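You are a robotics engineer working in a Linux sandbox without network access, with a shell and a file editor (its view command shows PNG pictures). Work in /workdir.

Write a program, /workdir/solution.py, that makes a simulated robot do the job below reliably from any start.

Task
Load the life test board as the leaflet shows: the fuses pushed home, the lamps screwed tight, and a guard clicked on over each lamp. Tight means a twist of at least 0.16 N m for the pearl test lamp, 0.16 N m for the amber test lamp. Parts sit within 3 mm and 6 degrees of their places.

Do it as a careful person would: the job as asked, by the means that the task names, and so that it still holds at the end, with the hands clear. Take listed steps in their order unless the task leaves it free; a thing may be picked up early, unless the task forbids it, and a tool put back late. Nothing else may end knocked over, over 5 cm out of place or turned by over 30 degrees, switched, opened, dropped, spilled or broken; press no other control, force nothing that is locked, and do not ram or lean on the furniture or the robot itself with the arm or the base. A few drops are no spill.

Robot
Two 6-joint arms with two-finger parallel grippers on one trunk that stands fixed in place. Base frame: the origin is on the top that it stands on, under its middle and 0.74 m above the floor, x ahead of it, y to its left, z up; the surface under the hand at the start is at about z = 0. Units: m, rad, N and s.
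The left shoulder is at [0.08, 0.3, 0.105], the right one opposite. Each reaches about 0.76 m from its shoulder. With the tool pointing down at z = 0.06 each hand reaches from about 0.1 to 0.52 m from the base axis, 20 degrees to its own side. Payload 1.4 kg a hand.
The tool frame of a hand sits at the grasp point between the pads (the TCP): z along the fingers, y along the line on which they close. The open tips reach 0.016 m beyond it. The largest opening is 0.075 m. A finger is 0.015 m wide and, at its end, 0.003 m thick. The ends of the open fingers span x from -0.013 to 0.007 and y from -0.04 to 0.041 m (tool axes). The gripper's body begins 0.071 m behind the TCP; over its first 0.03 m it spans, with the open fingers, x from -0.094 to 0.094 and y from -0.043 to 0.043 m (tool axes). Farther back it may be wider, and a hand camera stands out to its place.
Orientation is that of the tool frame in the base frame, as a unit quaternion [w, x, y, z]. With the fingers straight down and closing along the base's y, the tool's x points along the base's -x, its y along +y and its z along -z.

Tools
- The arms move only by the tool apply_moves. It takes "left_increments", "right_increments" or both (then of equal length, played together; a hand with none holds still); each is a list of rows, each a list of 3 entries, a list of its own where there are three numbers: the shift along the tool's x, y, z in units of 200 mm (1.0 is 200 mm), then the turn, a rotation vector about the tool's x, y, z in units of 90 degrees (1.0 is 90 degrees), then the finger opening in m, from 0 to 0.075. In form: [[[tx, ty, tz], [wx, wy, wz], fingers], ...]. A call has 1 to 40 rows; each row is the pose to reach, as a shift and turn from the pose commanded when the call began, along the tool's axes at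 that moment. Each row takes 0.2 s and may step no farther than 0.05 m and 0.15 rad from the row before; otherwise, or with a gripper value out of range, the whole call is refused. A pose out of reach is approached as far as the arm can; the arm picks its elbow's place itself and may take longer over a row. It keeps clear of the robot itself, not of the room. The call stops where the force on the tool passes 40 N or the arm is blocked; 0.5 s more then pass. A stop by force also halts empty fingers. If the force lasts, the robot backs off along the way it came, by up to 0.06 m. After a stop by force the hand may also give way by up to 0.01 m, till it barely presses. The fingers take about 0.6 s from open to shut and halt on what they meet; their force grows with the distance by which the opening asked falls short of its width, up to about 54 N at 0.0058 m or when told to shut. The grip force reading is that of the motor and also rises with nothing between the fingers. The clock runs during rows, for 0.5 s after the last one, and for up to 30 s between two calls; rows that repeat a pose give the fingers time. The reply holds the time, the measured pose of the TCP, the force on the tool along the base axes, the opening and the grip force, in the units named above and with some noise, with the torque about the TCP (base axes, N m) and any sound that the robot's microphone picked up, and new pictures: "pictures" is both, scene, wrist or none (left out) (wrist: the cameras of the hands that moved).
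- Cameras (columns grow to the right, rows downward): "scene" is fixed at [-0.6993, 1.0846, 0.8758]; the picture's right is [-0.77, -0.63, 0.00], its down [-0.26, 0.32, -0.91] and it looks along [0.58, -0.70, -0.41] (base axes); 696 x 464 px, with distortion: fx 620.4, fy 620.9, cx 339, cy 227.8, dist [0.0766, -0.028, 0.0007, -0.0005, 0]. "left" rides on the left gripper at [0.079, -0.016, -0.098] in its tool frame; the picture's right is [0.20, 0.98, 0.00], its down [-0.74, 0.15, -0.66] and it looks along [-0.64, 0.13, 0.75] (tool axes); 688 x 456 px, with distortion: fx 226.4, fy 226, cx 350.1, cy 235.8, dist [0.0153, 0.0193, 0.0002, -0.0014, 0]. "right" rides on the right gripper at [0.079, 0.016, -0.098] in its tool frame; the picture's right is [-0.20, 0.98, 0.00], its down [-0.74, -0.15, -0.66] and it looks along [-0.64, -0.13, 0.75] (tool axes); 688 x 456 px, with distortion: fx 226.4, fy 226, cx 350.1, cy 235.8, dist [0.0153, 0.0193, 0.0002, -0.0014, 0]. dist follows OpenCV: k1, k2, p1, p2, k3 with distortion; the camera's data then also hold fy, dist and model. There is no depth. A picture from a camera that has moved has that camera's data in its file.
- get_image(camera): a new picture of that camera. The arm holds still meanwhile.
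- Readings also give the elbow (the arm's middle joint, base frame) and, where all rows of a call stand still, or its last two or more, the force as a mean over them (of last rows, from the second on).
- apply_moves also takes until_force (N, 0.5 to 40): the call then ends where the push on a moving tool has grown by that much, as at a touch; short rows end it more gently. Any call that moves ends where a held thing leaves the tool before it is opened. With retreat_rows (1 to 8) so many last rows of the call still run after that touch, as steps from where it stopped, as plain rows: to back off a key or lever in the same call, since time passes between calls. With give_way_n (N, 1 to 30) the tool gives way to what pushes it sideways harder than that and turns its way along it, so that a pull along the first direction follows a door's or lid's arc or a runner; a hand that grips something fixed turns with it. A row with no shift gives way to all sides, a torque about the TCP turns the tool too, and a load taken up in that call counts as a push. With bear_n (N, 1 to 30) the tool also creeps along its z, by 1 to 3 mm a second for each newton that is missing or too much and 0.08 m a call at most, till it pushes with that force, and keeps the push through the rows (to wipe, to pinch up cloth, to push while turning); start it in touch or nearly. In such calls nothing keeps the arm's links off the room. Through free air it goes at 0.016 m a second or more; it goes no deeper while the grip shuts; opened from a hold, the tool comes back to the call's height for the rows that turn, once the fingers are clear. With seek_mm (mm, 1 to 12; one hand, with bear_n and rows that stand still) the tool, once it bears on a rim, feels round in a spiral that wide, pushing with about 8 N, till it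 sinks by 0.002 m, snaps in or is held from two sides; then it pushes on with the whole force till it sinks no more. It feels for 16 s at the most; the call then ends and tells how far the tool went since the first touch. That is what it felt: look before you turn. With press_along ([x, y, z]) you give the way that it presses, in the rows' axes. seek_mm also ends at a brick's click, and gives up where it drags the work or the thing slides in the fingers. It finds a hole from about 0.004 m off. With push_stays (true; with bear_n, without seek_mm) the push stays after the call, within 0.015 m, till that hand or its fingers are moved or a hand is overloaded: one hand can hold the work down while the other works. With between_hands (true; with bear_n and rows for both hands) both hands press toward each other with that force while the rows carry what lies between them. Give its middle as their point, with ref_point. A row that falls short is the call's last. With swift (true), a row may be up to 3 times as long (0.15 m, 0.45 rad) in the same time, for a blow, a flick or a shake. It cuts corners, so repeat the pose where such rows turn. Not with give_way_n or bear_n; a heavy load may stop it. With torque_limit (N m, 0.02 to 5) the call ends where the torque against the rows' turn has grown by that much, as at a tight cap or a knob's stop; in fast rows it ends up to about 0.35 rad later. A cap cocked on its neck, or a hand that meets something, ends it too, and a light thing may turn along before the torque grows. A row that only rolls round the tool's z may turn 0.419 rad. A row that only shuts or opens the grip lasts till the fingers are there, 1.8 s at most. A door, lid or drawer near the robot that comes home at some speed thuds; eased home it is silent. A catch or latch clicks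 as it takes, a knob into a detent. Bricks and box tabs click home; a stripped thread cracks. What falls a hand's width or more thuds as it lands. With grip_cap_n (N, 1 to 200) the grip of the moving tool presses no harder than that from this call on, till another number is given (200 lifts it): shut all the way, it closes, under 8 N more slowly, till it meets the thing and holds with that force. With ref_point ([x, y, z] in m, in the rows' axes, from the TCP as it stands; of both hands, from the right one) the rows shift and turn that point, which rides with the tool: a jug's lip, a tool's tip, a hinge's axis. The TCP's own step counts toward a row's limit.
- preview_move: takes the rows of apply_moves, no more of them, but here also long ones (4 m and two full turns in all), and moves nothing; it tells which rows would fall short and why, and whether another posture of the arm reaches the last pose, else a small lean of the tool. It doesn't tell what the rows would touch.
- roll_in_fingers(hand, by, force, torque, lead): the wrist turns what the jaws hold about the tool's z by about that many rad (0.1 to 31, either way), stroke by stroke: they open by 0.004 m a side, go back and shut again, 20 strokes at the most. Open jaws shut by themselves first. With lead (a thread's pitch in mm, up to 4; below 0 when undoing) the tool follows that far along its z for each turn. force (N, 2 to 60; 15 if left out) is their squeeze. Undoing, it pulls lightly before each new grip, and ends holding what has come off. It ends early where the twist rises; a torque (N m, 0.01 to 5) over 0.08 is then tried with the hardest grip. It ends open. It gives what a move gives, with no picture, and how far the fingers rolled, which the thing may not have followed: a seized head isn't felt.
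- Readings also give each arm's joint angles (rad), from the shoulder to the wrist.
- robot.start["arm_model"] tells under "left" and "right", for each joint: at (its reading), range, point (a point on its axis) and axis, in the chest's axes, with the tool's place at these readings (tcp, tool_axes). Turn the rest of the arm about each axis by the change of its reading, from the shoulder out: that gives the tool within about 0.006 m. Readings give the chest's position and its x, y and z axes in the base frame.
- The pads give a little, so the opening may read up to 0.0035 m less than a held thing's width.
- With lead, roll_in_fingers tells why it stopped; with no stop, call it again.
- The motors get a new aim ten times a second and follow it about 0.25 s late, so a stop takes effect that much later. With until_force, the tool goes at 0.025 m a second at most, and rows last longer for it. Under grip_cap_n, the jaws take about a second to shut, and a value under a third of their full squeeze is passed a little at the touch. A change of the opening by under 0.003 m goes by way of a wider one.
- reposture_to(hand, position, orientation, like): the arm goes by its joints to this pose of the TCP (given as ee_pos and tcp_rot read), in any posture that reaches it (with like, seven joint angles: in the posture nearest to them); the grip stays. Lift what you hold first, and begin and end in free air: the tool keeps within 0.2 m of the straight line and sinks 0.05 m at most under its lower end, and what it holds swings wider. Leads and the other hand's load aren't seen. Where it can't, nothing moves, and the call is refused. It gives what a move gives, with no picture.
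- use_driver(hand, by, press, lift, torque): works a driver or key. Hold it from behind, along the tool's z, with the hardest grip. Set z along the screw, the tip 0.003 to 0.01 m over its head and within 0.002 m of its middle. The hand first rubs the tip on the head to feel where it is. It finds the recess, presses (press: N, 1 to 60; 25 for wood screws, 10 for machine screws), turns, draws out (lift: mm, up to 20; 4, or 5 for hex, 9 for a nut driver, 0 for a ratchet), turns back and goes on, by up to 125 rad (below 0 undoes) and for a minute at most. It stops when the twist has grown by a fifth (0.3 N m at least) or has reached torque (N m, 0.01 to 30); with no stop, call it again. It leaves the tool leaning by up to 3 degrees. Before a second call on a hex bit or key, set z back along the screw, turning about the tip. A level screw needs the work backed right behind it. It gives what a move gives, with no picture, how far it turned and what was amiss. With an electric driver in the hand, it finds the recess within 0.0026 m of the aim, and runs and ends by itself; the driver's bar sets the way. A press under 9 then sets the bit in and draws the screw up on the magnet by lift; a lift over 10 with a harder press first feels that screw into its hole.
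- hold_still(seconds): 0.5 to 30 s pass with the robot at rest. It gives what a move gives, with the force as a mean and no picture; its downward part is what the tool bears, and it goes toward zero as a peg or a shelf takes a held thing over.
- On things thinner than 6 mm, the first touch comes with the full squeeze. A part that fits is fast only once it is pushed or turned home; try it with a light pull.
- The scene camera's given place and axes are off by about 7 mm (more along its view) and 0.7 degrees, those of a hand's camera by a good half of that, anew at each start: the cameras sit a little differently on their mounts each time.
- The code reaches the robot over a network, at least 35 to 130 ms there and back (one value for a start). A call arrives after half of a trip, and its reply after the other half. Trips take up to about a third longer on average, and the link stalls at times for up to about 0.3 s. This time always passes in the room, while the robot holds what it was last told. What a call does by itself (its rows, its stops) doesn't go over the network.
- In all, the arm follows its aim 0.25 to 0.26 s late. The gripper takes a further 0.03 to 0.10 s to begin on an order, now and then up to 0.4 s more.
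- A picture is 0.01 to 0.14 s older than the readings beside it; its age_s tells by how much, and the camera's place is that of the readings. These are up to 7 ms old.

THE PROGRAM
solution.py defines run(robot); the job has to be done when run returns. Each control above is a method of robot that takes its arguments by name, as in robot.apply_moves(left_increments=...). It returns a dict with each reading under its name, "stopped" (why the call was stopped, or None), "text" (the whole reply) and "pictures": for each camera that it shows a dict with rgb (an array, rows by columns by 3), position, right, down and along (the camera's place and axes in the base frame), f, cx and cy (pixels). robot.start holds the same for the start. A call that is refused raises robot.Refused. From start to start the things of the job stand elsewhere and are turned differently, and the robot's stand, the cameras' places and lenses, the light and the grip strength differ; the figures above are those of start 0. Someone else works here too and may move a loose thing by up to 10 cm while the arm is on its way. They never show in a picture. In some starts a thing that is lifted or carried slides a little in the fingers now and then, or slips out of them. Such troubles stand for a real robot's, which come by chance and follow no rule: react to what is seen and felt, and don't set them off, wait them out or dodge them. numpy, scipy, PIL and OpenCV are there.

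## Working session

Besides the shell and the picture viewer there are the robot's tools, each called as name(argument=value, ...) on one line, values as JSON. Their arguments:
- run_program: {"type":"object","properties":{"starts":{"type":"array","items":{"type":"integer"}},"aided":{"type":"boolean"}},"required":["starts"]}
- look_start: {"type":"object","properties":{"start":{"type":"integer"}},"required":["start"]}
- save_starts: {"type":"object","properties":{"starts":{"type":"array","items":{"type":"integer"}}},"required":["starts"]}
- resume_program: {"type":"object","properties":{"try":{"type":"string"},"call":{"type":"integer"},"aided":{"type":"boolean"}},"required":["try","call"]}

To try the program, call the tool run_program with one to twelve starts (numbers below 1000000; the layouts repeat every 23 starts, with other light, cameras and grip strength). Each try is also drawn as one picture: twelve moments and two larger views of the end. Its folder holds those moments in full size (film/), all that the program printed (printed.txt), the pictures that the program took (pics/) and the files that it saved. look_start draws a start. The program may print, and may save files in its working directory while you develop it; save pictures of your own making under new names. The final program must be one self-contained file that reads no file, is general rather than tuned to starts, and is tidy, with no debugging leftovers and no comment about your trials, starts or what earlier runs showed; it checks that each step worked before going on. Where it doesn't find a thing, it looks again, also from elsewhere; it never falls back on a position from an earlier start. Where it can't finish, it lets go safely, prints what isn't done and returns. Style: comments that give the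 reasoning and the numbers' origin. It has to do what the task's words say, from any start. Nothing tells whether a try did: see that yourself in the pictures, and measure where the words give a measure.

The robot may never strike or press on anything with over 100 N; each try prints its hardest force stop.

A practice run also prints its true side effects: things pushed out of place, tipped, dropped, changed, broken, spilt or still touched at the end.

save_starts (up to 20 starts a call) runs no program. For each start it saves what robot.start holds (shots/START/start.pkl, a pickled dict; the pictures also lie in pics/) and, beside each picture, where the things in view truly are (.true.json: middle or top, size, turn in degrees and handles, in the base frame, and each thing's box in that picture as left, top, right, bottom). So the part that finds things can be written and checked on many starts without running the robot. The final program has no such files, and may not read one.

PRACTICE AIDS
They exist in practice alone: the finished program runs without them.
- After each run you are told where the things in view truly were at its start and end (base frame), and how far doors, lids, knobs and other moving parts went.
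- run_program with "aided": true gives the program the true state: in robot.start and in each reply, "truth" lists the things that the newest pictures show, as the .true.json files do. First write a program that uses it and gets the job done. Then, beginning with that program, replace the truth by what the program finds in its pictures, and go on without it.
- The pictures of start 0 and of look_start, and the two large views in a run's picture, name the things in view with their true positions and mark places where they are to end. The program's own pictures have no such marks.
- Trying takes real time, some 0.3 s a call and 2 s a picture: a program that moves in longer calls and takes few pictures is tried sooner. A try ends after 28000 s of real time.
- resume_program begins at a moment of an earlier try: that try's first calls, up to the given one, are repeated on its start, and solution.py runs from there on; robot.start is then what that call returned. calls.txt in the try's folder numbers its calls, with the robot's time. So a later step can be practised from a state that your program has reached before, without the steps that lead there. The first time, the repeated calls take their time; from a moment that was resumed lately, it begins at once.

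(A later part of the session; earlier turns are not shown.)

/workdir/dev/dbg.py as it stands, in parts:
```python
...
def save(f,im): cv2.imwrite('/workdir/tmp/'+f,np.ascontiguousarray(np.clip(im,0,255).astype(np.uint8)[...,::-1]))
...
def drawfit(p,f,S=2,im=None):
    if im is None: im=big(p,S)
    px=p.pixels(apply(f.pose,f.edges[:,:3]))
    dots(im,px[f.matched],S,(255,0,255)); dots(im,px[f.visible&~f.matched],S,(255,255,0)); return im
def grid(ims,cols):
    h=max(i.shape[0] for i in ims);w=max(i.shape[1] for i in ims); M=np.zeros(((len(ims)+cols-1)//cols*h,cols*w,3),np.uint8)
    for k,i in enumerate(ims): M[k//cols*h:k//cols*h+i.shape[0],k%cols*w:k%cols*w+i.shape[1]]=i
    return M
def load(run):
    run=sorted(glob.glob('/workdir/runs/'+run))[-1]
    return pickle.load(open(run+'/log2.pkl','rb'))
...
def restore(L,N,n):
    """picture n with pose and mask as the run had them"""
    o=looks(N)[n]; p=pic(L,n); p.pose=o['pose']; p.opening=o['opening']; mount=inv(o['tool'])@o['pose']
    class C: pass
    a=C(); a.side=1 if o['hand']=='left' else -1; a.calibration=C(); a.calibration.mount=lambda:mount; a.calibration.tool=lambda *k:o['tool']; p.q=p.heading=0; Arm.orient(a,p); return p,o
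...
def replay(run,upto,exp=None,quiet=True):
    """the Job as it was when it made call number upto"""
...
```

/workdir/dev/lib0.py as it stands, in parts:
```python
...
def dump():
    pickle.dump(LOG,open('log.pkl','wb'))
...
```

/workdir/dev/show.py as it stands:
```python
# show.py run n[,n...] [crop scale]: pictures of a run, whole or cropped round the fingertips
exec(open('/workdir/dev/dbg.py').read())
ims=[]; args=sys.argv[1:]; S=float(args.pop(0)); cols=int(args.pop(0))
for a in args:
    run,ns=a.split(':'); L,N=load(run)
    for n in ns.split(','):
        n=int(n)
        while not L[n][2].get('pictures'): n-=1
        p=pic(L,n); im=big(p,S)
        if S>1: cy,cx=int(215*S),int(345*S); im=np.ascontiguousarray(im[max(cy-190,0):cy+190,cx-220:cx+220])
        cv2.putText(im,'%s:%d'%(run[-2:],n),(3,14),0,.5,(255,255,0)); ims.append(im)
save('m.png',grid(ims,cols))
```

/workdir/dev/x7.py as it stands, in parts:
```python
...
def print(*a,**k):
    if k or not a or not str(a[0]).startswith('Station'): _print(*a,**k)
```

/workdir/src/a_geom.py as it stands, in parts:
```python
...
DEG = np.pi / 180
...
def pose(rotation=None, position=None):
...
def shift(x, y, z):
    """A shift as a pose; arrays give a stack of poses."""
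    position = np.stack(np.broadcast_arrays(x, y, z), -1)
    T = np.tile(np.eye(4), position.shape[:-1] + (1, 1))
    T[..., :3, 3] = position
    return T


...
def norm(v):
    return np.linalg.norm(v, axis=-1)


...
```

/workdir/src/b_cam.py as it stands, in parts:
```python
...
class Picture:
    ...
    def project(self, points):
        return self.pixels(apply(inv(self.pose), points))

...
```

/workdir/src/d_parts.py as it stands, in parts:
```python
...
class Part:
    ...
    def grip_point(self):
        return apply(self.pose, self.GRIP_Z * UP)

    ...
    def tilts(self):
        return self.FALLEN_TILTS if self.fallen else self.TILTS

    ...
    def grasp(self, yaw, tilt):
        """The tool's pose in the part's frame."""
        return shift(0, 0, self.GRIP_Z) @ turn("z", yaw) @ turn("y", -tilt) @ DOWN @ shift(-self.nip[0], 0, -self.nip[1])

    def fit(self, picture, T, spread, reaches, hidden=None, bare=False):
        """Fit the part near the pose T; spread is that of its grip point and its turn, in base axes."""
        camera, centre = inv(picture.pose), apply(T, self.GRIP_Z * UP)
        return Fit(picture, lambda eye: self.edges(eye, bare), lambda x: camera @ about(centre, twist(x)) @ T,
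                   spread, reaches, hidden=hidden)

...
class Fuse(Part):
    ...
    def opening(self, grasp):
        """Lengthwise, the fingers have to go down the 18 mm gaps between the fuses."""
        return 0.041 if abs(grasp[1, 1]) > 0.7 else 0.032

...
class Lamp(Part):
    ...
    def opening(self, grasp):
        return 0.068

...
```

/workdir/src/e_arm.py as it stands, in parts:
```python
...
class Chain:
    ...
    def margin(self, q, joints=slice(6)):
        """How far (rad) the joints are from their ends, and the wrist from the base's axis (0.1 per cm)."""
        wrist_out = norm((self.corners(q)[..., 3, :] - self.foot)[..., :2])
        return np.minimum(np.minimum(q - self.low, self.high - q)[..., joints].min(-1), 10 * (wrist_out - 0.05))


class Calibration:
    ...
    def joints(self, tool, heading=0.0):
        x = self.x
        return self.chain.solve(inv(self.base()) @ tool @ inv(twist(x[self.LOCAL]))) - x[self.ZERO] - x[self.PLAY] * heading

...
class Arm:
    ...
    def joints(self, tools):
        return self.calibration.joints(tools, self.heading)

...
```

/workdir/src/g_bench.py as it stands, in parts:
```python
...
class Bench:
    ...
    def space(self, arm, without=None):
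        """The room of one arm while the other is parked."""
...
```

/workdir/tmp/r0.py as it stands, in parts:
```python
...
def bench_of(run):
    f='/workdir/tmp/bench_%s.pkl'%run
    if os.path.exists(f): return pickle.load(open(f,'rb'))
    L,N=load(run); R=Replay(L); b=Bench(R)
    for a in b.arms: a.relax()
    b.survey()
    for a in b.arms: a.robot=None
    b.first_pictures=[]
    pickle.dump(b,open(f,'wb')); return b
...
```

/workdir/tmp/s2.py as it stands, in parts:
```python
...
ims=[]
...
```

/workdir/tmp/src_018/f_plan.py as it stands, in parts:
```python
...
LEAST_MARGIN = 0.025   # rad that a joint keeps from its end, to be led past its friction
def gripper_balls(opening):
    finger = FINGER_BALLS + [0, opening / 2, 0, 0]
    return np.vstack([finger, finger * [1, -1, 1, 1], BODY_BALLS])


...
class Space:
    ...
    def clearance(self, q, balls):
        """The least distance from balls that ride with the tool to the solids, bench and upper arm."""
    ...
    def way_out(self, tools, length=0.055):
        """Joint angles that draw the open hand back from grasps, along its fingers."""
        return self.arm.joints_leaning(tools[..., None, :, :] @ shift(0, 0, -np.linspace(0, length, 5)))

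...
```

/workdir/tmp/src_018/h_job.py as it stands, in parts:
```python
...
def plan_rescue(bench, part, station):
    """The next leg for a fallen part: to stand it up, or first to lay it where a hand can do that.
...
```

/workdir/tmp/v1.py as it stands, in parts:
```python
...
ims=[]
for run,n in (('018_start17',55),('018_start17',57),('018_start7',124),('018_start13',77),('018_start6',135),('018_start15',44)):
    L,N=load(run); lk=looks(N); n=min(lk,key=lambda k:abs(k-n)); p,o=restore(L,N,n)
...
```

run_program(starts=[25,26,30,31,32,33], aided=true)

```text
start 25: the program ran to its end; ended at 552 s after 280 calls; force stops 0; side effects: none; picture: runs/021_start25/film.png
truly, at the start (base frame, m): red fuse middle [0.189, 0.377, 0.023], turned -89.0 degrees; blue fuse middle [0.191, 0.281, 0.023], turned -89.0 degrees; red fuse middle [0.19, 0.329, 0.023], turned -89.0 degrees; red fuse middle [0.191, 0.233, 0.023], turned -89.0 degrees; blue fuse middle [0.188, 0.425, 0.023], turned -89.0 degrees; pearl test lamp middle [0.351, -0.083, 0.049], turned -84.0 degrees; amber test lamp middle [0.269, -0.016, 0.049], turned -84.0 degrees; pearl test lamp middle [0.422, -0.037, 0.049], turned -84.0 degrees; amber test lamp middle [0.343, -0.007, 0.049], turned -84.0 degrees; wire guard middle [0.098, 0.671, 0.057], turned -78.0 degrees; wire guard middle [0.144, 0.557, 0.057], turned -73.0 degrees; wire guard middle [0.252, 0.687, 0.057], turned -125.0 degrees; wire guard middle [0.227, 0.582, 0.057], turned -89.0 degrees; wire guard middle [0.421, 0.56, 0.057], turned -128.0 degrees; leaflet middle [0.582, 0.377, 0.133], turned -92.0 degrees; fuse holding strip middle [0.19, 0.329, 0.009], turned -89.0 degrees
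truly, at the end (base frame, m): red fuse middle [0.189, 0.377, 0.023], turned -89.0 degrees; blue fuse middle [0.191, 0.281, 0.023], turned -89.0 degrees; red fuse middle [0.19, 0.329, 0.023], turned -89.0 degrees; red fuse middle [0.008, 0.566, 0.007], turned -3.0 degrees; blue fuse middle [0.188, 0.424, 0.023], turned -89.0 degrees; pearl test lamp middle [0.351, -0.083, 0.049], turned -84.0 degrees; amber test lamp middle [0.324, 0.38, 0.076], turned 2.0 degrees; pearl test lamp middle [0.422, -0.037, 0.049], turned -84.0 degrees; pearl test lamp middle [0.277, -0.091, 0.049], turned -84.0 degrees; amber test lamp middle [0.343, -0.007, 0.049], turned -84.0 degrees; wire guard middle [0.097, 0.671, 0.057], turned -78.0 degrees; wire guard middle [0.133, 0.62, 0.028], turned 127.0 degrees; wire guard middle [0.252, 0.687, 0.057], turned -125.0 degrees; wire guard middle [0.324, 0.14, 0.079], turned -177.0 degrees; wire guard middle [0.421, 0.56, 0.057], turned -128.0 degrees; lamp holding block middle [0.347, -0.045, 0.012], turned -84.0 degrees
fuse:FAIL+fallen lamp:ok guard:ok+fallen

start 26: the program ran to its end; ended at 193 s after 106 calls; force stops 0; side effects: lt fuse3 is still touched; picture: runs/021_start26/film.png
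truly, at the start (base frame, m): red fuse middle [0.15, -0.074, 0.023], turned -74.0 degrees; blue fuse middle [0.176, -0.166, 0.023], turned -74.0 degrees; red fuse middle [0.163, -0.12, 0.023], turned -74.0 degrees; red fuse middle [0.189, -0.213, 0.023], turned -74.0 degrees; blue fuse middle [0.137, -0.028, 0.023], turned -74.0 degrees; pearl test lamp middle [0.395, -0.582, 0.049], turned -56.0 degrees; amber test lamp middle [0.29, -0.562, 0.049], turned -56.0 degrees; pearl test lamp middle [0.435, -0.508, 0.049], turned -56.0 degrees; pearl test lamp middle [0.333, -0.624, 0.049], turned -56.0 degrees; amber test lamp middle [0.352, -0.519, 0.049], turned -56.0 degrees; wire guard middle [0.115, 0.094, 0.057], turned -82.0 degrees; wire guard middle [0.225, 0.055, 0.057], turned -89.0 degrees; wire guard middle [0.227, 0.202, 0.057], turned -65.0 degrees; wire guard middle [0.428, 0.018, 0.057], turned -94.0 degrees; wire guard middle [0.417, 0.108, 0.057], turned -81.0 degrees; small parts crate middle [0.62, 0.28, 0.045], turned -91.0 degrees
truly, at the end (base frame, m): red fuse middle [0.15, -0.074, 0.023], turned -74.0 degrees; blue fuse middle [0.177, -0.166, 0.023], turned -74.0 degrees; red fuse middle [0.163, -0.12, 0.023], turned -74.0 degrees; red fuse middle [0.263, -0.364, 0.074], turned 90.0 degrees; blue fuse middle [0.137, -0.028, 0.023], turned -74.0 degrees; pearl test lamp middle [0.395, -0.582, 0.049], turned -56.0 degrees; amber test lamp middle [0.29, -0.562, 0.049], turned -56.0 degrees; pearl test lamp middle [0.435, -0.508, 0.049], turned -56.0 degrees; pearl test lamp middle [0.333, -0.624, 0.049], turned -56.0 degrees; amber test lamp middle [0.352, -0.519, 0.049], turned -56.0 degrees; wire guard middle [0.115, 0.094, 0.057],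 turned -82.0 degrees; wire guard middle [0.225, 0.055, 0.057], turned -89.0 degrees; wire guard middle [0.227, 0.202, 0.057], turned -65.0 degrees; wire guard middle [0.428, 0.018, 0.057], turned -94.0 degrees; wire guard middle [0.417, 0.108, 0.057], turned -81.0 degrees; lamp holding block middle [0.373, -0.551, 0.012], turned -56.0 degrees
fuse:FAIL+fallen

start 30: the program ran to its end; ended at 682 s after 297 calls; force stops 0; side effects: none; picture: runs/021_start30/film.png
truly, at the start (base frame, m): red fuse middle [0.154, 0.121, 0.023], turned -109.0 degrees; blue fuse middle [0.123, 0.03, 0.023], turned -109.0 degrees; red fuse middle [0.138, 0.076, 0.023], turned -109.0 degrees; red fuse middle [0.107, -0.015, 0.023], turned -109.0 degrees; blue fuse middle [0.17, 0.167, 0.023], turned -109.0 degrees; pearl test lamp middle [0.441, -0.265, 0.049], turned -71.0 degrees; amber test lamp middle [0.345, -0.219, 0.049], turned -71.0 degrees; pearl test lamp middle [0.499, -0.205, 0.049], turned -71.0 degrees; pearl test lamp middle [0.371, -0.29, 0.049], turned -71.0 degrees; amber test lamp middle [0.416, -0.194, 0.049], turned -71.0 degrees; wire guard middle [0.138, 0.472, 0.057], turned -62.0 degrees; wire guard middle [0.189, 0.305, 0.057], turned -103.0 degrees; wire guard middle [0.244, 0.479, 0.057], turned -84.0 degrees; wire guard middle [0.272, 0.36, 0.057], turned -95.0 degrees; wire guard middle [0.361, 0.438, 0.057], turned -83.0 degrees; lamp holding block middle [0.429, -0.23, 0.012], turned -71.0 degrees
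truly, at the end (base frame, m): red fuse middle [0.205, 0.095, 0.007], turned -142.0 degrees; blue fuse middle [0.123, 0.03, 0.023], turned -109.0 degrees; red fuse middle [0.138, 0.076, 0.023], turned -109.0 degrees; red fuse middle [0.264, 0.02, 0.042], turned -90.0 degrees; blue fuse middle [0.17, 0.166, 0.023], turned -109.0 degrees; pearl test lamp middle [0.441, -0.265, 0.049], turned -71.0 degrees; amber test lamp middle [0.399, 0.117, 0.02], turned -176.0 degrees; pearl test lamp middle [0.499, -0.205, 0.049], turned -71.0 degrees; pearl test lamp middle [0.371, -0.29, 0.049], turned -71.0 degrees; amber test lamp middle [0.324, 0.18, 0.076], turned -26.0 degrees; wire guard middle [0.138, 0.472, 0.057], turned -62.0 degrees; wire guard middle [0.189, 0.305, 0.057], turned -103.0 degrees; wire guard middle [0.324, -0.06, 0.079], turned 155.0 degrees; wire guard middle [0.193, 0.392, 0.028], turned -104.0 degrees; wire guard middle [0.361, 0.438, 0.057], turned -83.0 degrees; fuse holding strip middle [0.138, 0.076, 0.009], turned -109.0 degrees
fuse:ok+fallen lamp:ok+fallen guard:ok+fallen

start 31: the program ran to its end; ended at 645 s after 324 calls; force stops 0; side effects: none; picture: runs/021_start31/film.png
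truly, at the start (base frame, m): red fuse middle [0.18, -0.064, 0.023], turned -91.0 degrees; blue fuse middle [0.178, -0.16, 0.023], turned -91.0 degrees; red fuse middle [0.179, -0.112, 0.023], turned -91.0 degrees; red fuse middle [0.177, -0.208, 0.023], turned -91.0 degrees; blue fuse middle [0.181, -0.016, 0.023], turned -91.0 degrees; pearl test lamp middle [0.319, -0.555, 0.049], turned -90.0 degrees; amber test lamp middle [0.243, -0.479, 0.049], turned -90.0 degrees; pearl test lamp middle [0.394, -0.516, 0.049], turned -90.0 degrees; pearl test lamp middle [0.244, -0.555, 0.049], turned -90.0 degrees; amber test lamp middle [0.318, -0.479, 0.049], turned -90.0 degrees; wire guard middle [0.106, 0.158, 0.057], turned -74.0 degrees; wire guard middle [0.14, 0.069, 0.057], turned -83.0 degrees; wire guard middle [0.271, 0.161, 0.057], turned -54.0 degrees; wire guard middle [0.309, 0.064, 0.057], turned -92.0 degrees; wire guard middle [0.444, 0.134, 0.057], turned -122.0 degrees; lamp holding block middle [0.319, -0.517, 0.012], turned -90.0 degrees
truly, at the end (base frame, m): red fuse middle [0.179, -0.064, 0.023], turned -92.0 degrees; blue fuse middle [0.178, -0.16, 0.023], turned -91.0 degrees; red fuse middle [0.264, -0.28, 0.042], turned -90.0 degrees; red fuse middle [0.277, -0.242, 0.029], turned 85.0 degrees; blue fuse middle [0.181, -0.016, 0.023], turned -91.0 degrees; pearl test lamp middle [0.319, -0.555, 0.049], turned -90.0 degrees; amber test lamp middle [0.212, -0.08, 0.025], turned -8.0 degrees; pearl test lamp middle [0.394, -0.516, 0.049], turned -90.0 degrees; pearl test lamp middle [0.244, -0.555, 0.049], turned -90.0 degrees; amber test lamp middle [0.324, -0.12, 0.076], turned 15.0 degrees; wire guard middle [0.106, 0.158, 0.057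], turned -74.0 degrees; wire guard middle [0.388, -0.022, 0.029], turned -17.0 degrees; wire guard middle [0.271, 0.161, 0.057], turned -54.0 degrees; wire guard middle [0.078, -0.459, 0.057], turned 134.0 degrees; wire guard middle [0.444, 0.134, 0.057], turned -122.0 degrees; lamp holding block middle [0.319, -0.517, 0.012], turned -90.0 degrees
fuse:ok+fallen lamp:ok+fallen guard:FAIL+fallen

start 32: the program ran to its end; ended at 639 s after 334 calls; force stops 0; side effects: none; picture: runs/021_start32/film.png
truly, at the start (base frame, m): red fuse middle [0.16, -0.089, 0.023], turned -93.0 degrees; blue fuse middle [0.156, -0.185, 0.023], turned -93.0 degrees; red fuse middle [0.158, -0.137, 0.023], turned -93.0 degrees; red fuse middle [0.153, -0.233, 0.023], turned -93.0 degrees; blue fuse middle [0.163, -0.041, 0.023], turned -93.0 degrees; pearl test lamp middle [0.198, -0.559, 0.049], turned -114.0 degrees; amber test lamp middle [0.161, -0.459, 0.049], turned -114.0 degrees; pearl test lamp middle [0.282, -0.555, 0.049], turned -114.0 degrees; pearl test lamp middle [0.13, -0.528, 0.049], turned -114.0 degrees; amber test lamp middle [0.23, -0.489, 0.049], turned -114.0 degrees; wire guard middle [0.117, 0.13, 0.057], turned -55.0 degrees; wire guard middle [0.161, 0.036, 0.057], turned -93.0 degrees; wire guard middle [0.252, 0.208, 0.057], turned -84.0 degrees; wire guard middle [0.245, 0.093, 0.057], turned -78.0 degrees; wire guard middle [0.463, 0.139, 0.057], turned -83.0 degrees; leaflet middle [0.523, -0.15, 0.133], turned -87.0 degrees
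truly, at the end (base frame, m): red fuse middle [0.264, -0.28, 0.042], turned -90.0 degrees; blue fuse middle [0.156, -0.185, 0.023], turned -93.0 degrees; red fuse middle [0.289, -0.283, 0.039], turned -3.0 degrees; red fuse middle [0.153, -0.233, 0.023], turned -93.0 degrees; blue fuse middle [0.163, -0.041, 0.023], turned -93.0 degrees; pearl test lamp middle [0.198, -0.559, 0.049], turned -114.0 degrees; amber test lamp middle [0.278, -0.225, 0.052], turned -40.0 degrees; pearl test lamp middle [0.282, -0.555, 0.049], turned -114.0 degrees; pearl test lamp middle [0.13, -0.528, 0.049], turned -114.0 degrees; amber test lamp middle [0.324, -0.12, 0.076], turned -23.0 degrees; wire guard middle [0.117, 0.13, 0.057], turned -55.0 degrees; wire guard middle [0.332, 0.307, 0.057], turned 125.0 degrees; wire guard middle [0.252, 0.208, 0.057], turned -84.0 degrees; wire guard middle [0.324, -0.36, 0.079], turned -179.0 degrees; wire guard middle [0.463, 0.139, 0.057], turned -83.0 degrees; lamp holding block middle [0.214, -0.524, 0.012], turned -114.0 degrees
fuse:ok+fallen lamp:ok+fallen guard:ok

start 33: the program ran to its end; ended at 1047 s after 514 calls; force stops 0; side effects: none; picture: runs/021_start33/film.png
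truly, at the start (base frame, m): red fuse middle [0.175, -0.081, 0.023], turned -104.0 degrees; blue fuse middle [0.152, -0.174, 0.023], turned -104.0 degrees; red fuse middle [0.164, -0.127, 0.023], turned -104.0 degrees; red fuse middle [0.141, -0.221, 0.023], turned -104.0 degrees; blue fuse middle [0.187, -0.034, 0.023], turned -104.0 degrees; pearl test lamp middle [0.392, -0.552, 0.049], turned -91.0 degrees; amber test lamp middle [0.319, -0.475, 0.049], turned -91.0 degrees; pearl test lamp middle [0.468, -0.515, 0.049], turned -91.0 degrees; pearl test lamp middle [0.317, -0.551, 0.049], turned -91.0 degrees; amber test lamp middle [0.394, -0.476, 0.049], turned -91.0 degrees; wire guard middle [0.172, 0.189, 0.057], turned -93.0 degrees; wire guard middle [0.113, 0.057, 0.057], turned -61.0 degrees; wire guard middle [0.208, 0.108, 0.057], turned -88.0 degrees; wire guard middle [0.306, 0.089, 0.057], turned -79.0 degrees; wire guard middle [0.447, 0.119, 0.057], turned -73.0 degrees; small parts crate middle [0.62, 0.28, 0.045], turned -91.0 degrees
truly, at the end (base frame, m): red fuse middle [0.175, -0.081, 0.023], turned -104.0 degrees; blue fuse middle [0.152, -0.174, 0.023], turned -104.0 degrees; red fuse middle [0.197, -0.084, 0.018], turned -104.0 degrees; red fuse middle [0.141, -0.221, 0.023], turned -104.0 degrees; blue fuse middle [0.187, -0.034, 0.023], turned -104.0 degrees; pearl test lamp middle [0.392, -0.552, 0.049], turned -91.0 degrees; amber test lamp middle [0.324, -0.2, 0.066], turned 74.0 degrees; pearl test lamp middle [0.468, -0.515, 0.049], turned -91.0 degrees; pearl test lamp middle [0.317, -0.551, 0.049], turned -91.0 degrees; amber test lamp middle [0.394, -0.476, 0.049], turned -91.0 degrees; wire guard middle [0.172,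 0.189, 0.057], turned -93.0 degrees; wire guard middle [0.063, -0.47, 0.057], turned 131.0 degrees; wire guard middle [0.208, 0.108, 0.057], turned -88.0 degrees; wire guard middle [0.306, 0.089, 0.057], turned -79.0 degrees; wire guard middle [0.447, 0.119, 0.057], turned -73.0 degrees; lamp holding block middle [0.393, -0.514, 0.012], turned -91.0 degrees
fuse:FAIL+missing lamp:FAIL guard:FAIL
```

```bash
cd /workdir && for d in runs/021_*; do echo == $d; grep -h "MISHAP\|BARRED\|Error\|EXAMINED\|PLAN\|DIVERT\|stopped" $d/trace.txt | grep -v "slipped out" | sed 's/array//; s/  */ /g' | cut -c1-140 | head -30; done
```

```text
== runs/021_start25
[26 45s] PLAN 4 left red fuse [199. 230.7] yaw -90 tilt -20 to 3 [272.8 221.4] cost 13.5
[77 161s] EXAMINED red fuse 0.95 (([211.8, 224.5, 24.5]), 'TRUE [0.185, 0.226, 0.024] err [0.2 0.4 0.6] tilt 90/89.6 yaw -2/178.0')
[77 161s] PLAN 4 left red fuse [211.8 224.5] yaw 180 tilt -90 to None [ 27. 550.] lying cost 35.1
[88 177s] BARRED [ 1.6 0. 2. 1.1 -0. 1.6]
[88 177s] MISHAP the red fuse lies too awkwardly in the hand
[89 178s] MISHAP the red fuse lies too awkwardly in the hand
[90 180s] MISHAP the red fuse lies too awkwardly in the hand
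[91 181s] DIVERT None [ 0. 577. 7.]
[104 201s] PLAN 2 left amber lamp [288.9 -14.5] yaw -60 tilt 8 to 1 [325.6 383.9] cost 3.6
[153 309s] EXAMINED amber lamp 0.92 (([348.3, 337.5, 22.3]), 'TRUE [0.344, 0.332, 0.066] err [0.1 0.6 0.3] tilt 0/0.6 yaw 75/177.8')
[153 309s] PLAN 2 left amber lamp [347.6 337.5] yaw 0 tilt 0 to 1 [325.6 383.9] cost -4.9
[174 339s] PLAN 5 left guard [137.1 552.7] yaw 75 tilt 24 to 4 [336.4 144.2] cost 12.0
[219 443s] EXAMINED guard 0.61 (([ 86.8, 572. , 31.9]), 'TRUE [0.133, 0.62, 0.028] err [-0.7 0.4 0.3] tilt 94/93.6 yaw 217/47.3')
[219 443s] PLAN 5 left guard [219.8 581.1] yaw 60 tilt 18 to 4 [336.4 144.2] cost 9.7
== runs/021_start26
[26 44s] PLAN 4 right red fuse [ 215.5 -207.7] yaw 0 tilt -10 to 3 [ 295. -269.9] cost 14.1
[77 153s] EXAMINED red fuse 0.62 (([ 239.9, -322.8, 8.2]), 'TRUE [0.205, -0.306, 0.015] err [ 0.9 -7.3 1.9] tilt 90/61.0 yaw 248/157.9')
[77 153s] PLAN 4 right red fuse [ 239.9 -322.8] yaw -90 tilt 36 to 1 [ 284.1 -110.2] cost 4.8
[92 174s] MISHAP the red fuse does not show in the hand
[98 180s] MISHAP the red fuse does not show in the hand
[102 183s] MISHAP the red fuse does not show in the hand
[103 185s] DIVERT 4 [ 300.5 -349.7 24. ]
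[106 193s] MISHAP the red fuse does not show in the hand
== runs/021_start30
[26 45s] PLAN 4 left red fuse [150.7 120.5] yaw -90 tilt 0 to 3 [259.9 18.6] cost 12.2
[77 168s] EXAMINED red fuse 0.94 (([190.3, 108.4, 7.4]), 'TRUE [0.205, 0.095, 0.007] err [-0.1 0.2 0.9] tilt 90/88.6 yaw -52/-52.0')
[77 168s] PLAN 4 right red fuse [103. -15.6] yaw 90 tilt 0 to 3 [259.9 18.6] cost 9.4
[105 217s] PLAN 2 right amber lamp [ 342.2 -224.5] yaw 15 tilt 40 to 1 [320.9 178.2] cost 7.7
[156 334s] EXAMINED amber lamp 0.25 (([402.4, 123.5, 29. ]), 'TRUE [0.399, 0.117, 0.02] err [-23.9 -19. 23.7] tilt 78/70.5 yaw -86/-137.6')
[162 351s] EXAMINED amber lamp 0.4 (([374.5, 101.4, -31.6]), 'TRUE [0.399, 0.117, 0.02] err [-13.2 -3.7 -9.4] tilt 78/16.4 yaw -86/59.8')
[168 367s] EXAMINED amber lamp 0.16 (([288. , 81.4, 52.7]), 'TRUE [0.399, 0.117, 0.02] err [-71.9 -8.4 37.5] tilt 78/83.7 yaw -86/36.0')
[197 465s] EXAMINED amber lamp 0.9 (([417.8, 152.1, 9.4]), 'TRUE [0.399, 0.117, 0.02] err [ 0.5 0.7 -0. ] tilt 78/76.1 yaw -86/-120.3')
[197 465s] PLAN 2 right amber lamp [ 411.7 -196. ] yaw 15 tilt 32 to 1 [320.9 178.2] cost 6.5
[223 512s] PLAN 5 left guard [270.8 359.2] yaw 15 tilt 36 to 4 [319.3 -61.8] cost 12.2
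[271 631s] EXAMINED guard 0.69 (([246.8, 378.8, 32. ]), 'TRUE [0.193, 0.392, 0.028] err [ 0. -0.2 -0.8] tilt 94/94.8 yaw -14/168.0')
[271 631s] PLAN 5 left guard [243.3 479.5] yaw 45 tilt 36 to 4 [319.3 -61.8] cost 10.4
== runs/021_start31
[26 43s] PLAN 4 right red fuse [ 162. -217.4] yaw 0 tilt -10 to 3 [ 248.5 -290.8] cost 15.0
[77 154s] EXAMINED red fuse 0.93 (([ 280.8, -255.3, 29.4]), 'TRUE [0.277, -0.242, 0.029] err [ 0.9 -0.3 0.8] tilt 90/88.6 yaw 175/174.5')
[77 154s] PLAN 4 right red fuse [ 165.6 -121.9] yaw 90 tilt 0 to 3 [ 248.5 -290.8] cost 8.8
[98 185s] PLAN 2 right amber lamp [ 226.7 -488.9] yaw -45 tilt 8 to 1 [ 310.8 -131.7] cost 2.6
[147 284s] EXAMINED amber lamp 0.78 (([ 208.9, -124.2, -30.7]), 'TRUE [0.204, -0.106, 0.049] err [ 11.8 -6.4 -36.1] tilt 147/8.4 yaw 122/121
[147 284s] PLAN 2 right amber lamp [ 208.9 -124.2] yaw -120 tilt 0 to 3 [ 308.5 -291.6] cost 1.2
[150 292s] MISHAP the amber lamp is not where it was
[180 365s] EXAMINED amber lamp 0.88 (([198.1, -49.3, 8.2]), 'TRUE [0.212, -0.08, 0.025] err [0.2 0.3 0.4] tilt 69/67.0 yaw 84/-87.3')
[180 365s] PLAN 2 right amber lamp [ 300.6 -491.4] yaw -45 tilt 8 to 1 [ 310.8 -131.7] cost 1.8
[204 405s] PLAN 5 right guard [129.4 61.1] yaw 75 tilt 18 to 4 [ 307.4 -371.6] cost 15.7
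[251 512s] EXAMINED guard 0.59 (([394. , 20.4, 28.7]), 'TRUE [0.388, -0.022, 0.029] err [ 0.5 0.7 -0.1] tilt 90/89.8 yaw 73/-106.8')
[251 512s] PLAN 5 right guard [298.2 51.3] yaw 45 tilt 24 to 4 [ 307.4 -371.6] cost 12.6
[308 622s] MISHAP a pose is out of reach
[310 628s] MISHAP the guard lies too awkwardly in the hand
[311 629s] MISHAP the guard lies too awkwardly in the hand
[312 630s] DIVERT None [ 60. -470. 0.]
== runs/021_start32
[26 44s] PLAN 4 right red fuse [ 161.9 -135.9] yaw 90 tilt 0 to 3 [ 270.3 -277.2] cost 12.4
[78 157s] EXAMINED red fuse 0.92 (([ 294.1, -294.5, 40.1]), 'TRUE [0.288, -0.279, 0.039] err [ 0.3 -0.7 0.2] tilt 93/93.0 yaw 83/83.8')
[78 157s] PLAN 4 right red fuse [163.9 -87.9] yaw 0 tilt 20 to 3 [ 270.3 -277.2] cost 14.3
[100 192s] PLAN 2 right amber lamp [ 169.5 -457. ] yaw -45 tilt 8 to 1 [ 327.9 -116.3] cost 2.4
[149 295s] EXAMINED amber lamp 0.83 (([ 306.6, -184.7, 61.9]), 'TRUE [0.278, -0.225, 0.052] err [0.1 0.9 0.7] tilt 103/102.1 yaw 50/-123.2')
[149 295s] PLAN 2 right amber lamp [ 239.6 -489.1] yaw -75 tilt 8 to 1 [ 327.9 -116.3] cost 1.6
[172 334s] PLAN 5 right guard [163.4 38.9] yaw 75 tilt 24 to 4 [ 331.5 -356.3] cost 15.8
[219 444s] EXAMINED guard 0.64 (([377.1, 138.6, 31.5]), 'TRUE [0.344, 0.088, 0.028] err [-0.4 0.2 -0.6] tilt 94/94.1 yaw 52/-125.9')
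[219 444s] PLAN 5 left guard [377.1 138.6] yaw 0 tilt 70 to None [330. 310.] cost 15.4
[256 508s] PLAN 5 right guard [241.7 95.7] yaw 75 tilt 24 to 4 [ 331.5 -356.3] cost 18.5
[318 618s] MISHAP the right hand does not get to its place
== runs/021_start33
[26 44s] PLAN 1 right red fuse [ 146.2 -129.5] yaw 90 tilt 0 to 0 [249.7 -46.7] cost 13.7
[92 188s] PLAN 1 right red fuse [182.9 -89.3] yaw 0 tilt 0 to 0 [249.7 -46.7] cost 10.8
[95 212s] MISHAP the red fuse has moved
[96 215s] PLAN 1 right red fuse [ 118.9 -222.2] yaw 0 tilt -10 to 0 [249.7 -46.7] cost 11.3
[97 215s] BARRED [ 0.4 -0.3 2.3 1.4 -0.1 0.7]
[97 215s] PLAN 1 right red fuse [ 118.9 -222.2] yaw 0 tilt 0 to 0 [249.7 -46.7] cost 11.4
[98 215s] BARRED [ 0.5 -0.5 2.3 1.3 -0. 0.8]
[98 215s] PLAN 1 right red fuse [ 118.9 -222.2] yaw 0 tilt -20 to 0 [249.7 -46.7] cost 11.7
[101 219s] MISHAP the red fuse is not where it was
[131 283s] EXAMINED red fuse 0.8 (([ 119.4, -222.5, 5.3]), 'TRUE [0.141, -0.221, 0.023] err [-0.1 0. 0.3] tilt 0/1.8 yaw -14/-13.4')
[160 371s] EXAMINED red fuse 0.98 (([185.4, -90.3, 0.9]), 'TRUE [0.197, -0.084, 0.018] err [ 0.5 -0.5 0.3] tilt 13/14.8 yaw -14/165.6')
[160 371s] PLAN 1 right red fuse [185.4 -90.3] yaw 180 tilt -36 to None [ 145.5 -130.3] cost 5.7
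[163 380s] MISHAP the red fuse is not where it was
[215 514s] EXAMINED red fuse 1.0 (([185.7, -89.6, 0.8]), 'TRUE [0.197, -0.084, 0.018] err [ 0.5 -0.3 0.2] tilt 13/14.7 yaw -14/165.9')
[215 514s] PLAN 5 right amber lamp [ 286.2 -484.8] yaw -15 tilt 0 to 4 [ 295.8 -369. ] cost 3.1
[264 608s] EXAMINED amber lamp 0.08 (([ 350.7, -505. , 73.7]), 'TRUE [0.394, -0.476, 0.049] err [-13.8 25.6 17.2] tilt 0/99.8 yaw -1/95.8')
[270 630s] EXAMINED amber lamp 0.87 (([ 375.2, -434.8, 22. ]), 'TRUE [0.421, -0.381, 0.024] err [-0. 0.1 0.7] tilt 90/86.4 yaw 250/70.4')
[270 630s] PLAN 5 right amber lamp [ 375.2 -434.8] yaw 0 tilt 44 to 3 [ 299.3 -289.1] cost 6.2
[286 655s] MISHAP the right hand does not get to its place
[287 657s] PLAN 5 right amber lamp [ 374.8 -435.8] yaw 0 tilt 58 to 2 [ 302.7 -209.2] cost 8.5
[369 789s] MISHAP the amber lamp did not go in
[419 872s] PLAN 2 right guard [102.6 59.3] yaw 75 tilt 18 to 1 [ 306.2 -129.2] cost 14.7
[462 956s] EXAMINED guard 0.62 (([133.5, 11.4, 0.5]), 'TRUE [0.147, 0.011, 0.057] err [-0.9 1.2 0.5] tilt 0/1.1 yaw 22/-117.3')
[462 956s] PLAN 2 right guard [134.8 9.8] yaw 75 tilt 24 to 1 [ 306.2 -129.2] cost 6.4
[498 1023s] MISHAP the right hand does not get to its place
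[499 1024s] MISHAP the guard lies too awkwardly in the hand
[500 1026s] MISHAP the guard lies too awkwardly in the hand
[501 1027s] DIVERT None [ 30. -470. 0.]
```

```bash
cd /workdir && awk -F'[[ ]' '$2>=262 && $2<=310' runs/021_start31/trace.txt | grep -v " board " | sed 's/  */ /g' | cut -c1-150 | head -70
```

```text
[262 533s] <preview_move> {'every row is in reach': ''}
[264 540s] hold guard 64 0.8 [-0.7 0.2 -0.7] [ 0.1 -0.1 -0.1] TRUE [0.323, -0.366, 0.186] err [ 0.2 0.2 -0.6] tilt 1/1.0 yaw -63/-60.4
[266 541s] hold guard 66 0.82 [-0.7 0.2 -0.8] [ 0.1 -0.2 -0.1] TRUE [0.322, -0.359, 0.172] err [ 0.7 -0.4 0. ] tilt 1/0.7 yaw -63/-60.5
[266 541s] settle [-1.9 0.9 0. ] [ 0.2 0.6 -0.5] [ 0.7 -19.3 18.7 -19.3 -10.5 1.7]
[267 543s] settle [-2. 0.7 -0.4] [ 0.1 0.6 -0.4] [ -1. -10.7 8.7 -14.1 -8.4 -14. ]
[268 544s] settle [-1.8 0.5 -0.4] [ 0.1 0.6 -0.4] [ -0. -7.3 6. -18.8 -4.8 -7.8]
[269 546s] settle [ 2.3 -0.3 -0.9] [ 0. 0. -0.4] [ 0.5 -4.4 -0.4 -7.6 -1.8 -4.7]
[270 547s] settle [-0.3 0.6 0.2] [-0. -0.4 -0.4] [ 0.5 -10. 7.7 -3. -0.3 -3.1]
[271 551s] lowered [-2.9 2.5 7.2] [ 0.3 -0.6 0.1] [-0.6 1.3 7. ]
[272 554s] pressed 7.248725327978025 [-2.8 0.5 7.1] 0
[273 558s] pressed 4.240483422815418 [-2.8 1.7 7.4] 0
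[274 559s] pulled 11.618111193633505 [-2.7 0.7 -1.8]
[276 563s] slid? 24 0.3 4.6 | 64 0.8 50.9
[276 563s] hold guard 64 0.8 [-0.9 0.2 -1.7] [ 1.3 -5.2 -0.5] TRUE [0.328, -0.36, 0.171] err [ 0.2 -0.8 -0.8] tilt 4/4.7 yaw -63/-59.9
[276 563s] settle [ 8.3 -3. -1.6] [-2.2 -4.2 0.1] [ -5.1 10.2 -18.4 13.5 10.7 -12.2]
[277 565s] settle [ 2.3 -0.1 0.1] [-1.8 -3.9 -0.7] [ -3.7 -11. -8.1 14.2 6.6 8.9]
[278 566s] settle [ 1.1 0.4 -0.1] [-1.7 -3.6 -0.7] [ -1.2 -7.7 -3.4 12.1 6. -14.8]
[279 568s] settle [-1. 0.3 -0.5] [-1.8 -3.3 -0.3] [ -2.5 -4.9 -2.2 7.7 2. -13.9]
[280 569s] settle [-0.8 0.3 -0.6] [-1.8 -3.3 -0.3] [ -2.1 18.9 -13.3 5.2 1. -8.9]
[281 570s] settle [-0.6 0.3 -2.8] [-1.6 -2.8 -0.4] [ -0. 11.5 -15.7 2.8 1.7 -6. ]
[282 572s] settle [-0. 0. -1.7] [-1.8 -3.1 -0.3] [ -1.5 -13.4 -17.7 3.6 -0.6 -11.7]
[283 573s] settle [0.1 0.4 0.3] [-1.8 -3.5 -0.3] [ 0.7 -10.3 -7.8 0.9 3. -6.1]
[284 577s] lowered [-3.6 3.6 6.9] [0.1 0. 0.1] [ 0. 0.4 10.4]
[285 579s] pressed 6.54885417283984 [-3.3 0.8 11. ] 0
[286 582s] pressed 5.898576558833336 [-3.3 0.4 9.4] 0
[287 584s] pulled 13.86952367542605 [-1.4 0.6 -2.3]
[289 588s] slid? 63 0.79 49.3 | 64 0.8 51.2
[289 588s] hold guard 63 0.79 [-0.2 0. -0.2] [-0. -1.3 0. ] TRUE [0.327, -0.359, 0.173] err [-0.3 0.1 -0.7] tilt 1/1.2 yaw -62/-59.6
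[289 588s] settle [2. 1.9 0.3] [-0. -1.2 0.3] [ -7.6 13.3 -16.3 11. 12. -8.9]
[290 590s] settle [0.9 0.5 0.6] [ 0. -1.1 0. ] [ -7.3 7.4 -7.6 10.9 8.1 -12.5]
[291 591s] settle [-0.9 0.8 -0.9] [ 0.2 -0.4 0.4] [ -4.5 10.6 -4.6 7. 6.2 -15.6]
[292 593s] settle [-0.8 1. -0.8] [ 0.1 -0.5 0.4] [ -4.5 8.4 -14.7 5.6 3.8 -16.1]
[293 594s] settle [-0.9 0.1 -0.7] [-0.1 -0.4 0.9] [ -1.1 4.5 -15.1 3. 2. -12. ]
[294 597s] lowered [-6.4 3. 7.2] [0.3 0.1 0.2] [ 0.3 -0.1 6.1]
[295 600s] pressed 6.908923402942184 [-0.3 -0.1 7.8] 0
[296 603s] pressed -0.9625118664584806 [-0.9 0.6 4.2] 0
[297 604s] pulled 7.682945888386423 [-0.3 1. -2.1]
[299 608s] slid? 24 0.3 3.2 | 69 0.88 60.7
[299 608s] hold guard 69 0.88 [-0.8 0.1 -2.7] [-1.1 -7.6 0.3] TRUE [0.328, -0.359, 0.175] err [-0.2 -0.3 -0.4] tilt 6/6.3 yaw -62/-60.1
[299 608s] settle [11.8 -0.8 3. ] [-0.6 -6.2 -0.2] [ 3.3 12.4 -16. 10.8 -6.4 -14.6]
[300 610s] settle [2.2 0.5 0.6] [-0.4 -4.5 0.9] [ 6.3 20.6 -9.8 15.1 -1.3 -12.7]
[301 612s] settle [ 0.4 -0. -0.3] [-0.4 -4. 1.8] [ 4. 18.8 -5.2 11.3 0.1 -8.1]
[302 613s] settle [ 0.4 -0.3 -0.7] [-0.4 -3.9 1.7] [ 4.2 14.1 -2.1 6. -0. -5.1]
[303 614s] settle [ 0.3 -0.4 -0.6] [-0.4 -3.9 1.6] [ 0.6 8.7 -1.1 3.5 -2.7 12.4]
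[304 616s] settle [ 0.5 0.3 -0.6] [-0.3 -3.9 1.2] [ 1.2 5. -0.5 1.9 -0.5 9.3]
[305 617s] settle [ 0.8 -0.1 -1.2] [-0.3 -3.8 1.2] [ 2.2 11.7 0.8 1.6 -0.1 7.1]
[306 619s] settle [-0.4 -0.1 -1.6] [-0.2 -3.6 1.1] [ 2.7 7.1 -1. 10.3 -0.5 3.8]
[307 622s] lowered [-17.3 5.4 20.8] [0.5 0.5 0.1] [-4.4 1.1 19.8]
[308 622s] MISHAP a pose is out of reach
[310 628s] MISHAP the guard lies too awkwardly in the hand
```

```bash
cd /workdir/tmp && cat > r3.py <<'E'
exec(open('/workdir/dev/dbg.py').read())
for run,n in (('021_start25',220),('021_start30',272),('021_start31',252),('021_start32',173))[int(sys.argv[1])::2]:
    job=replay(run,n,'x7.py'); b=job.bench; del b.travel; b.first_pictures=[]
    for a in b.arms: a.robot=None; a.__dict__.pop('follow',0)
    pickle.dump(b,open('bench_%s.pkl'%sys.argv[1+1+(n in(252,173))],'wb'))
E
sed -i "s/^for run,n in/for rn,n in/; s/replay(run,n/replay(rn,n/; s/%sys.argv\[1+1+(n in(252,173))\]/%rn/" r3.py
export OMP_NUM_THREADS=1; python3 r3.py 0 & python3 r3.py 1; wait; ls bench_*
cat > r4.py <<'E'
exec(open('/workdir/dev/dbg.py').read())
for f in sorted(glob.glob('bench_021*')):
    b=pickle.load(open(f,'rb'))
    for p in b.parts:
        if p.fallen:
            G=p.grasp(p.YAWS,p.tilts[:,None]); best=[]
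            for a in b.arms:
                sp=b.space(a,p)
                for i,j in np.ndindex(G.shape[:2]):
                    T=p.pose@G[i,j]
                    if T[2,2]>-.3: continue
                    q=a.joints(shift(0,0,np.array([0,p.rise]))@T); m=a.chain.margin(q).min()
                    if m>LEAST_MARGIN: best.append((round(min(sp.clearance(q,gripper_balls(p.opening(G[i,j])-.012)).min(),sp.clearance(sp.way_out(T),gripper_balls(p.opening(G[i,j]))).min())*1e3,1),a.hand,round(p.YAWS[j]/DEG),round(p.tilts[i]/DEG)))
            leg=plan_rescue(b,p,0)
            print(f[-6:-4],p,(p.grip_point*1e3).round(),'cost %.0f'%leg.cost,[(float(x[0]),)+x[1:] for x in sorted(best)[::-1][:2]])
E
python3 r4.py; cd ..; awk -F'[[ ]' '$2>=97 && $2<=101' runs/021_start33/trace.txt | cut -c1-170; python3 dev/show.py 1 2 021_start33:101,163
```

```text
bench_020_start23.pkl
bench_021_start25.pkl
bench_021_start30.pkl
bench_021_start31.pkl
bench_021_start32.pkl
25 red fuse [  1. 547.   9.] cost 11 [(7.8, 'left', 180, -90), (6.4, 'left', 180, -70)]
25 guard [156. 655.  25.] cost inf [(1.0, 'left', -15, 90), (-15.0, 'left', 0, 90)]
30 red fuse [207.  87.   8.] cost inf [(0.3, 'right', 180, -90), (-1.6, 'left', 0, 90)]
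30 amber lamp [386.  99.  25.] cost inf [(-2.0, 'right', 165, -52), (-2.0, 'right', -180, -52)]
30 guard [142. 402.  23.] cost inf [(1.9, 'left', 0, 44), (1.2, 'left', -15, 52)]
31 red fuse [ 254. -252.   30.] cost inf [(-2.3, 'right', 180, -58), (-2.4, 'right', 180, -70)]
31 amber lamp [ 200. -108.   33.] cost inf [(-2.0, 'right', -150, -36), (-2.0, 'right', -150, -44)]
31 guard [361. -82.  29.] cost inf [(-15.6, 'left', 30, 90), (-21.7, 'left', 15, 90)]
32 red fuse [ 295. -268.   39.] cost inf [(-4.0, 'right', 90, -90), (-17.1, 'left', 90, -58)]
32 amber lamp [ 273. -238.   48.] cost inf [(-1.6, 'right', -165, -70), (-2.0, 'right', 150, -90)]
[97 215s]    <preview_move> {'right hand would fall short': "row 6 (row 6: the arm would meet the robot's body; short by 0.011 m and 0.0 rad; another posture of the arm r
[97 215s]    BARRED [ 0.4 -0.3  2.3  1.4 -0.1  0.7]
[97 215s] PLAN 1 right red fuse [ 118.9 -222.2] yaw 0 tilt 0 to 0 [249.7 -46.7]  cost 11.4
[98 215s]    <preview_move> {'right hand would fall short': "row 5, 6, 7, 8 (row 5: the arm would meet the robot's body; short by 0.012 m and 0.0 rad; another posture of 
[98 215s]    BARRED [ 0.5 -0.5  2.3  1.3 -0.   0.8]
[98 215s] PLAN 1 right red fuse [ 118.9 -222.2] yaw 0 tilt -20 to 0 [249.7 -46.7]  cost 11.7
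[99 215s]    <preview_move> {'every row is in reach': ''}
[101 219s]    board right (147, 0.95) [ 1.5  0.  -0.2] [-0.2 -0.1  0.1]
[101 219s]    locate red fuse 15 0.68 [-1.1  0.7  0.9] [-0.  -0.   0.1] TRUE [0.141, -0.221, 0.023] err [-1.2  0.7  1. ] tilt 0/0.0 yaw -14/-14.1
[101 219s] MISHAP the red fuse is not where it was
```

View /workdir/tmp/m.png

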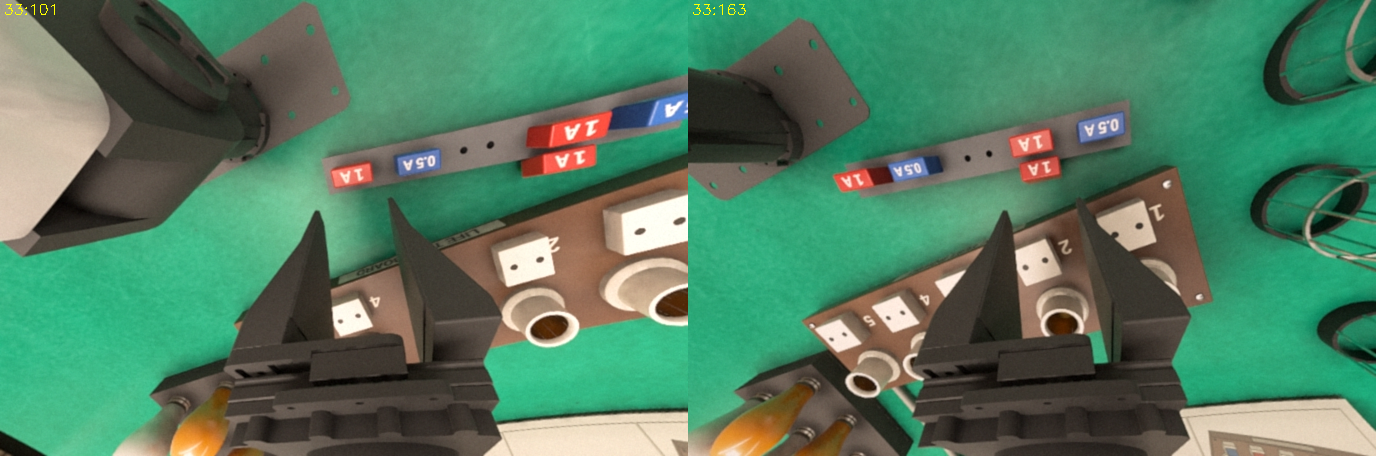

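```bash
cd /workdir/tmp && cat > r5.py <<'E'
exec(open('/workdir/dev/dbg.py').read())
L,N=load('021_start33'); ims=[]
for n,xy in ((101,(.119,-.222)),(163,(.185,-.09))):
    p,o=restore(L,N,n); nm,c,T,s=min(o['parts'],key=lambda t:norm(t[2][:2,3]-xy)); part=Fuse(c,T)
    f=part.fit(p,T,[0.005, 0.005, .0015, .01, .01, 0.1], (10, 6, 4, 3, 2),p.hidden_between,part.fallen); print(f.count,f.share)
    im=drawfit(p,f,5); u,v=(p.project(part.grip_point[None])[0]*5).astype(int); ims.append(im[v-150:v+150,u-200:u+200])
save('m.png',grid(ims,2))
E
python3 r5.py; sed -n '/^def crease_edge/,/^class Fit/p' ../src/b_cam.py | head -30; sed -n '/^class Fit/,$p' ../src/b_cam.py
```

```text
15 0.6818181818181818
15 0.6818181818181818
def crease_edge(eye, points, tangent, a, b, colour, grazing=0.0):
    """A crease between faces with the normals a and b is an outline where just one faces the eye."""
    edges, sight = np.hstack(np.broadcast_arrays(points, tangent, a + b, colour)), unit(eye - points)
    return edges[((sight * a).sum(1) > grazing) != ((sight * b).sum(1) > grazing)]


def rim_edge(eye, radius, z, up, out, colour, count):
    """Outline at the upper or lower (up: 1, -1), outer or inner (out: 1, -1) rim of a tube."""
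    arc = arc_edge(z * UP, radius, colour, count)
    return crease_edge(eye, arc[:, :3], arc[:, 3:6], up * UP, out * arc[:, 6:9], colour)


def cone_edge(eye, low, high, colour, count):
    """Outline on both flanks of a cone about the z axis between two (radius, z)."""
    radius, z = np.tile(np.linspace(low, high, 2 * count + 1)[1::2].T, 2)
    slope = (high[0] - low[0]) / (high[1] - low[1])
    cosine = (radius - slope * (z - eye[2])) / (norm(eye[:2]) + 1e-9)
    a = np.arctan2(eye[1], eye[0]) + np.repeat([1, -1], count) * np.arccos(np.clip(cosine, -1, 1))
    out = np.c_[np.cos(a), np.sin(a), 0 * a]
    points, normal = radius[:, None] * out + z[:, None] * UP, unit(out - slope * UP)
    edges = np.hstack(np.broadcast_arrays(points, unit(np.cross(normal, points - eye)), normal, colour))
    return edges[np.abs(cosine) < 0.95]


def ball_edge(eye, centre, radius, colour, count):
    towards, sine = unit(eye - centre), min(radius / norm(eye - centre), 0.99)
    u, a = unit(np.cross(towards, [0.01, 0.02, 1])), np.arange(count)[:, None] * 2 * np.pi / count
    normal = sine * towards + np.sqrt(1 - sine ** 2) * (u * np.cos(a) + np.cross(towards, u) * np.sin(a))
    return np.hstack(np.broadcast_arrays(centre + radius * normal, unit(np.cross(normal, towards)), normal, colour))

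class Fit:
    """Fits the parameters x of a model's pose, place(x) in the camera's frame, to a picture.

    edges_of(eye) gives the model's edges as seen from that point of its own frame. spread is
    how far x is expected to lie from zero: standard deviations or a covariance matrix.
    """

    def __init__(self, picture, edges_of, place, spread, reaches=(8, 5, 3, 2), start=None, hidden=None):
        spread = np.asarray(spread, float)
        prior = np.diag(spread ** -2.0) if spread.ndim == 1 else np.linalg.inv(spread)
        x = np.zeros(len(spread)) if start is None else np.array(start, float)
        information = prior
        for reach in reaches:
            edges = edges_of(inv(place(x))[:3, 3])
            _, found, at, normal = find_edges(picture, edges, place(x), reach, hidden)
            points, at, normal = edges[found, :3], at[found], normal[found]
            if len(points) < 4:
                break
            miss, J = jacobian(lambda v: ((picture.pixels(apply(place(v), points)) - at) * normal).sum(1), x)
            step = np.zeros(len(x))
            for width in np.array([1.0, 0.6, 0.4, 0.3, 0.25]) * reach:
                # Blur and glare move an edge by some 0.7 px; strays count less and less.
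                weight = 1 / (1 + ((miss + J @ step) / width) ** 2) ** 2 / 0.7 ** 2
                information = J.T @ (J * weight[:, None]) + prior
                step = -np.linalg.solve(information, J.T @ (weight * miss) + prior @ x)
            x = x + step
        self.x, self.pose, self.covariance = x, place(x), np.linalg.inv(information)
        self.information = information - prior
        self.edges = edges_of(inv(self.pose)[:3, 3])
        self.visible, found, at, normal = find_edges(picture, self.edges, self.pose, 2, hidden)
        miss = ((picture.pixels(apply(self.pose, self.edges[:, :3])) - at) * normal).sum(1)
        self.matched = found & (np.abs(miss) < 0.9)
        self.count = int(self.matched.sum())
        self.share = self.count / max(int(self.visible.sum()), 1)
        self.score = self.count * self.share - 0.5 * x @ prior @ x
```

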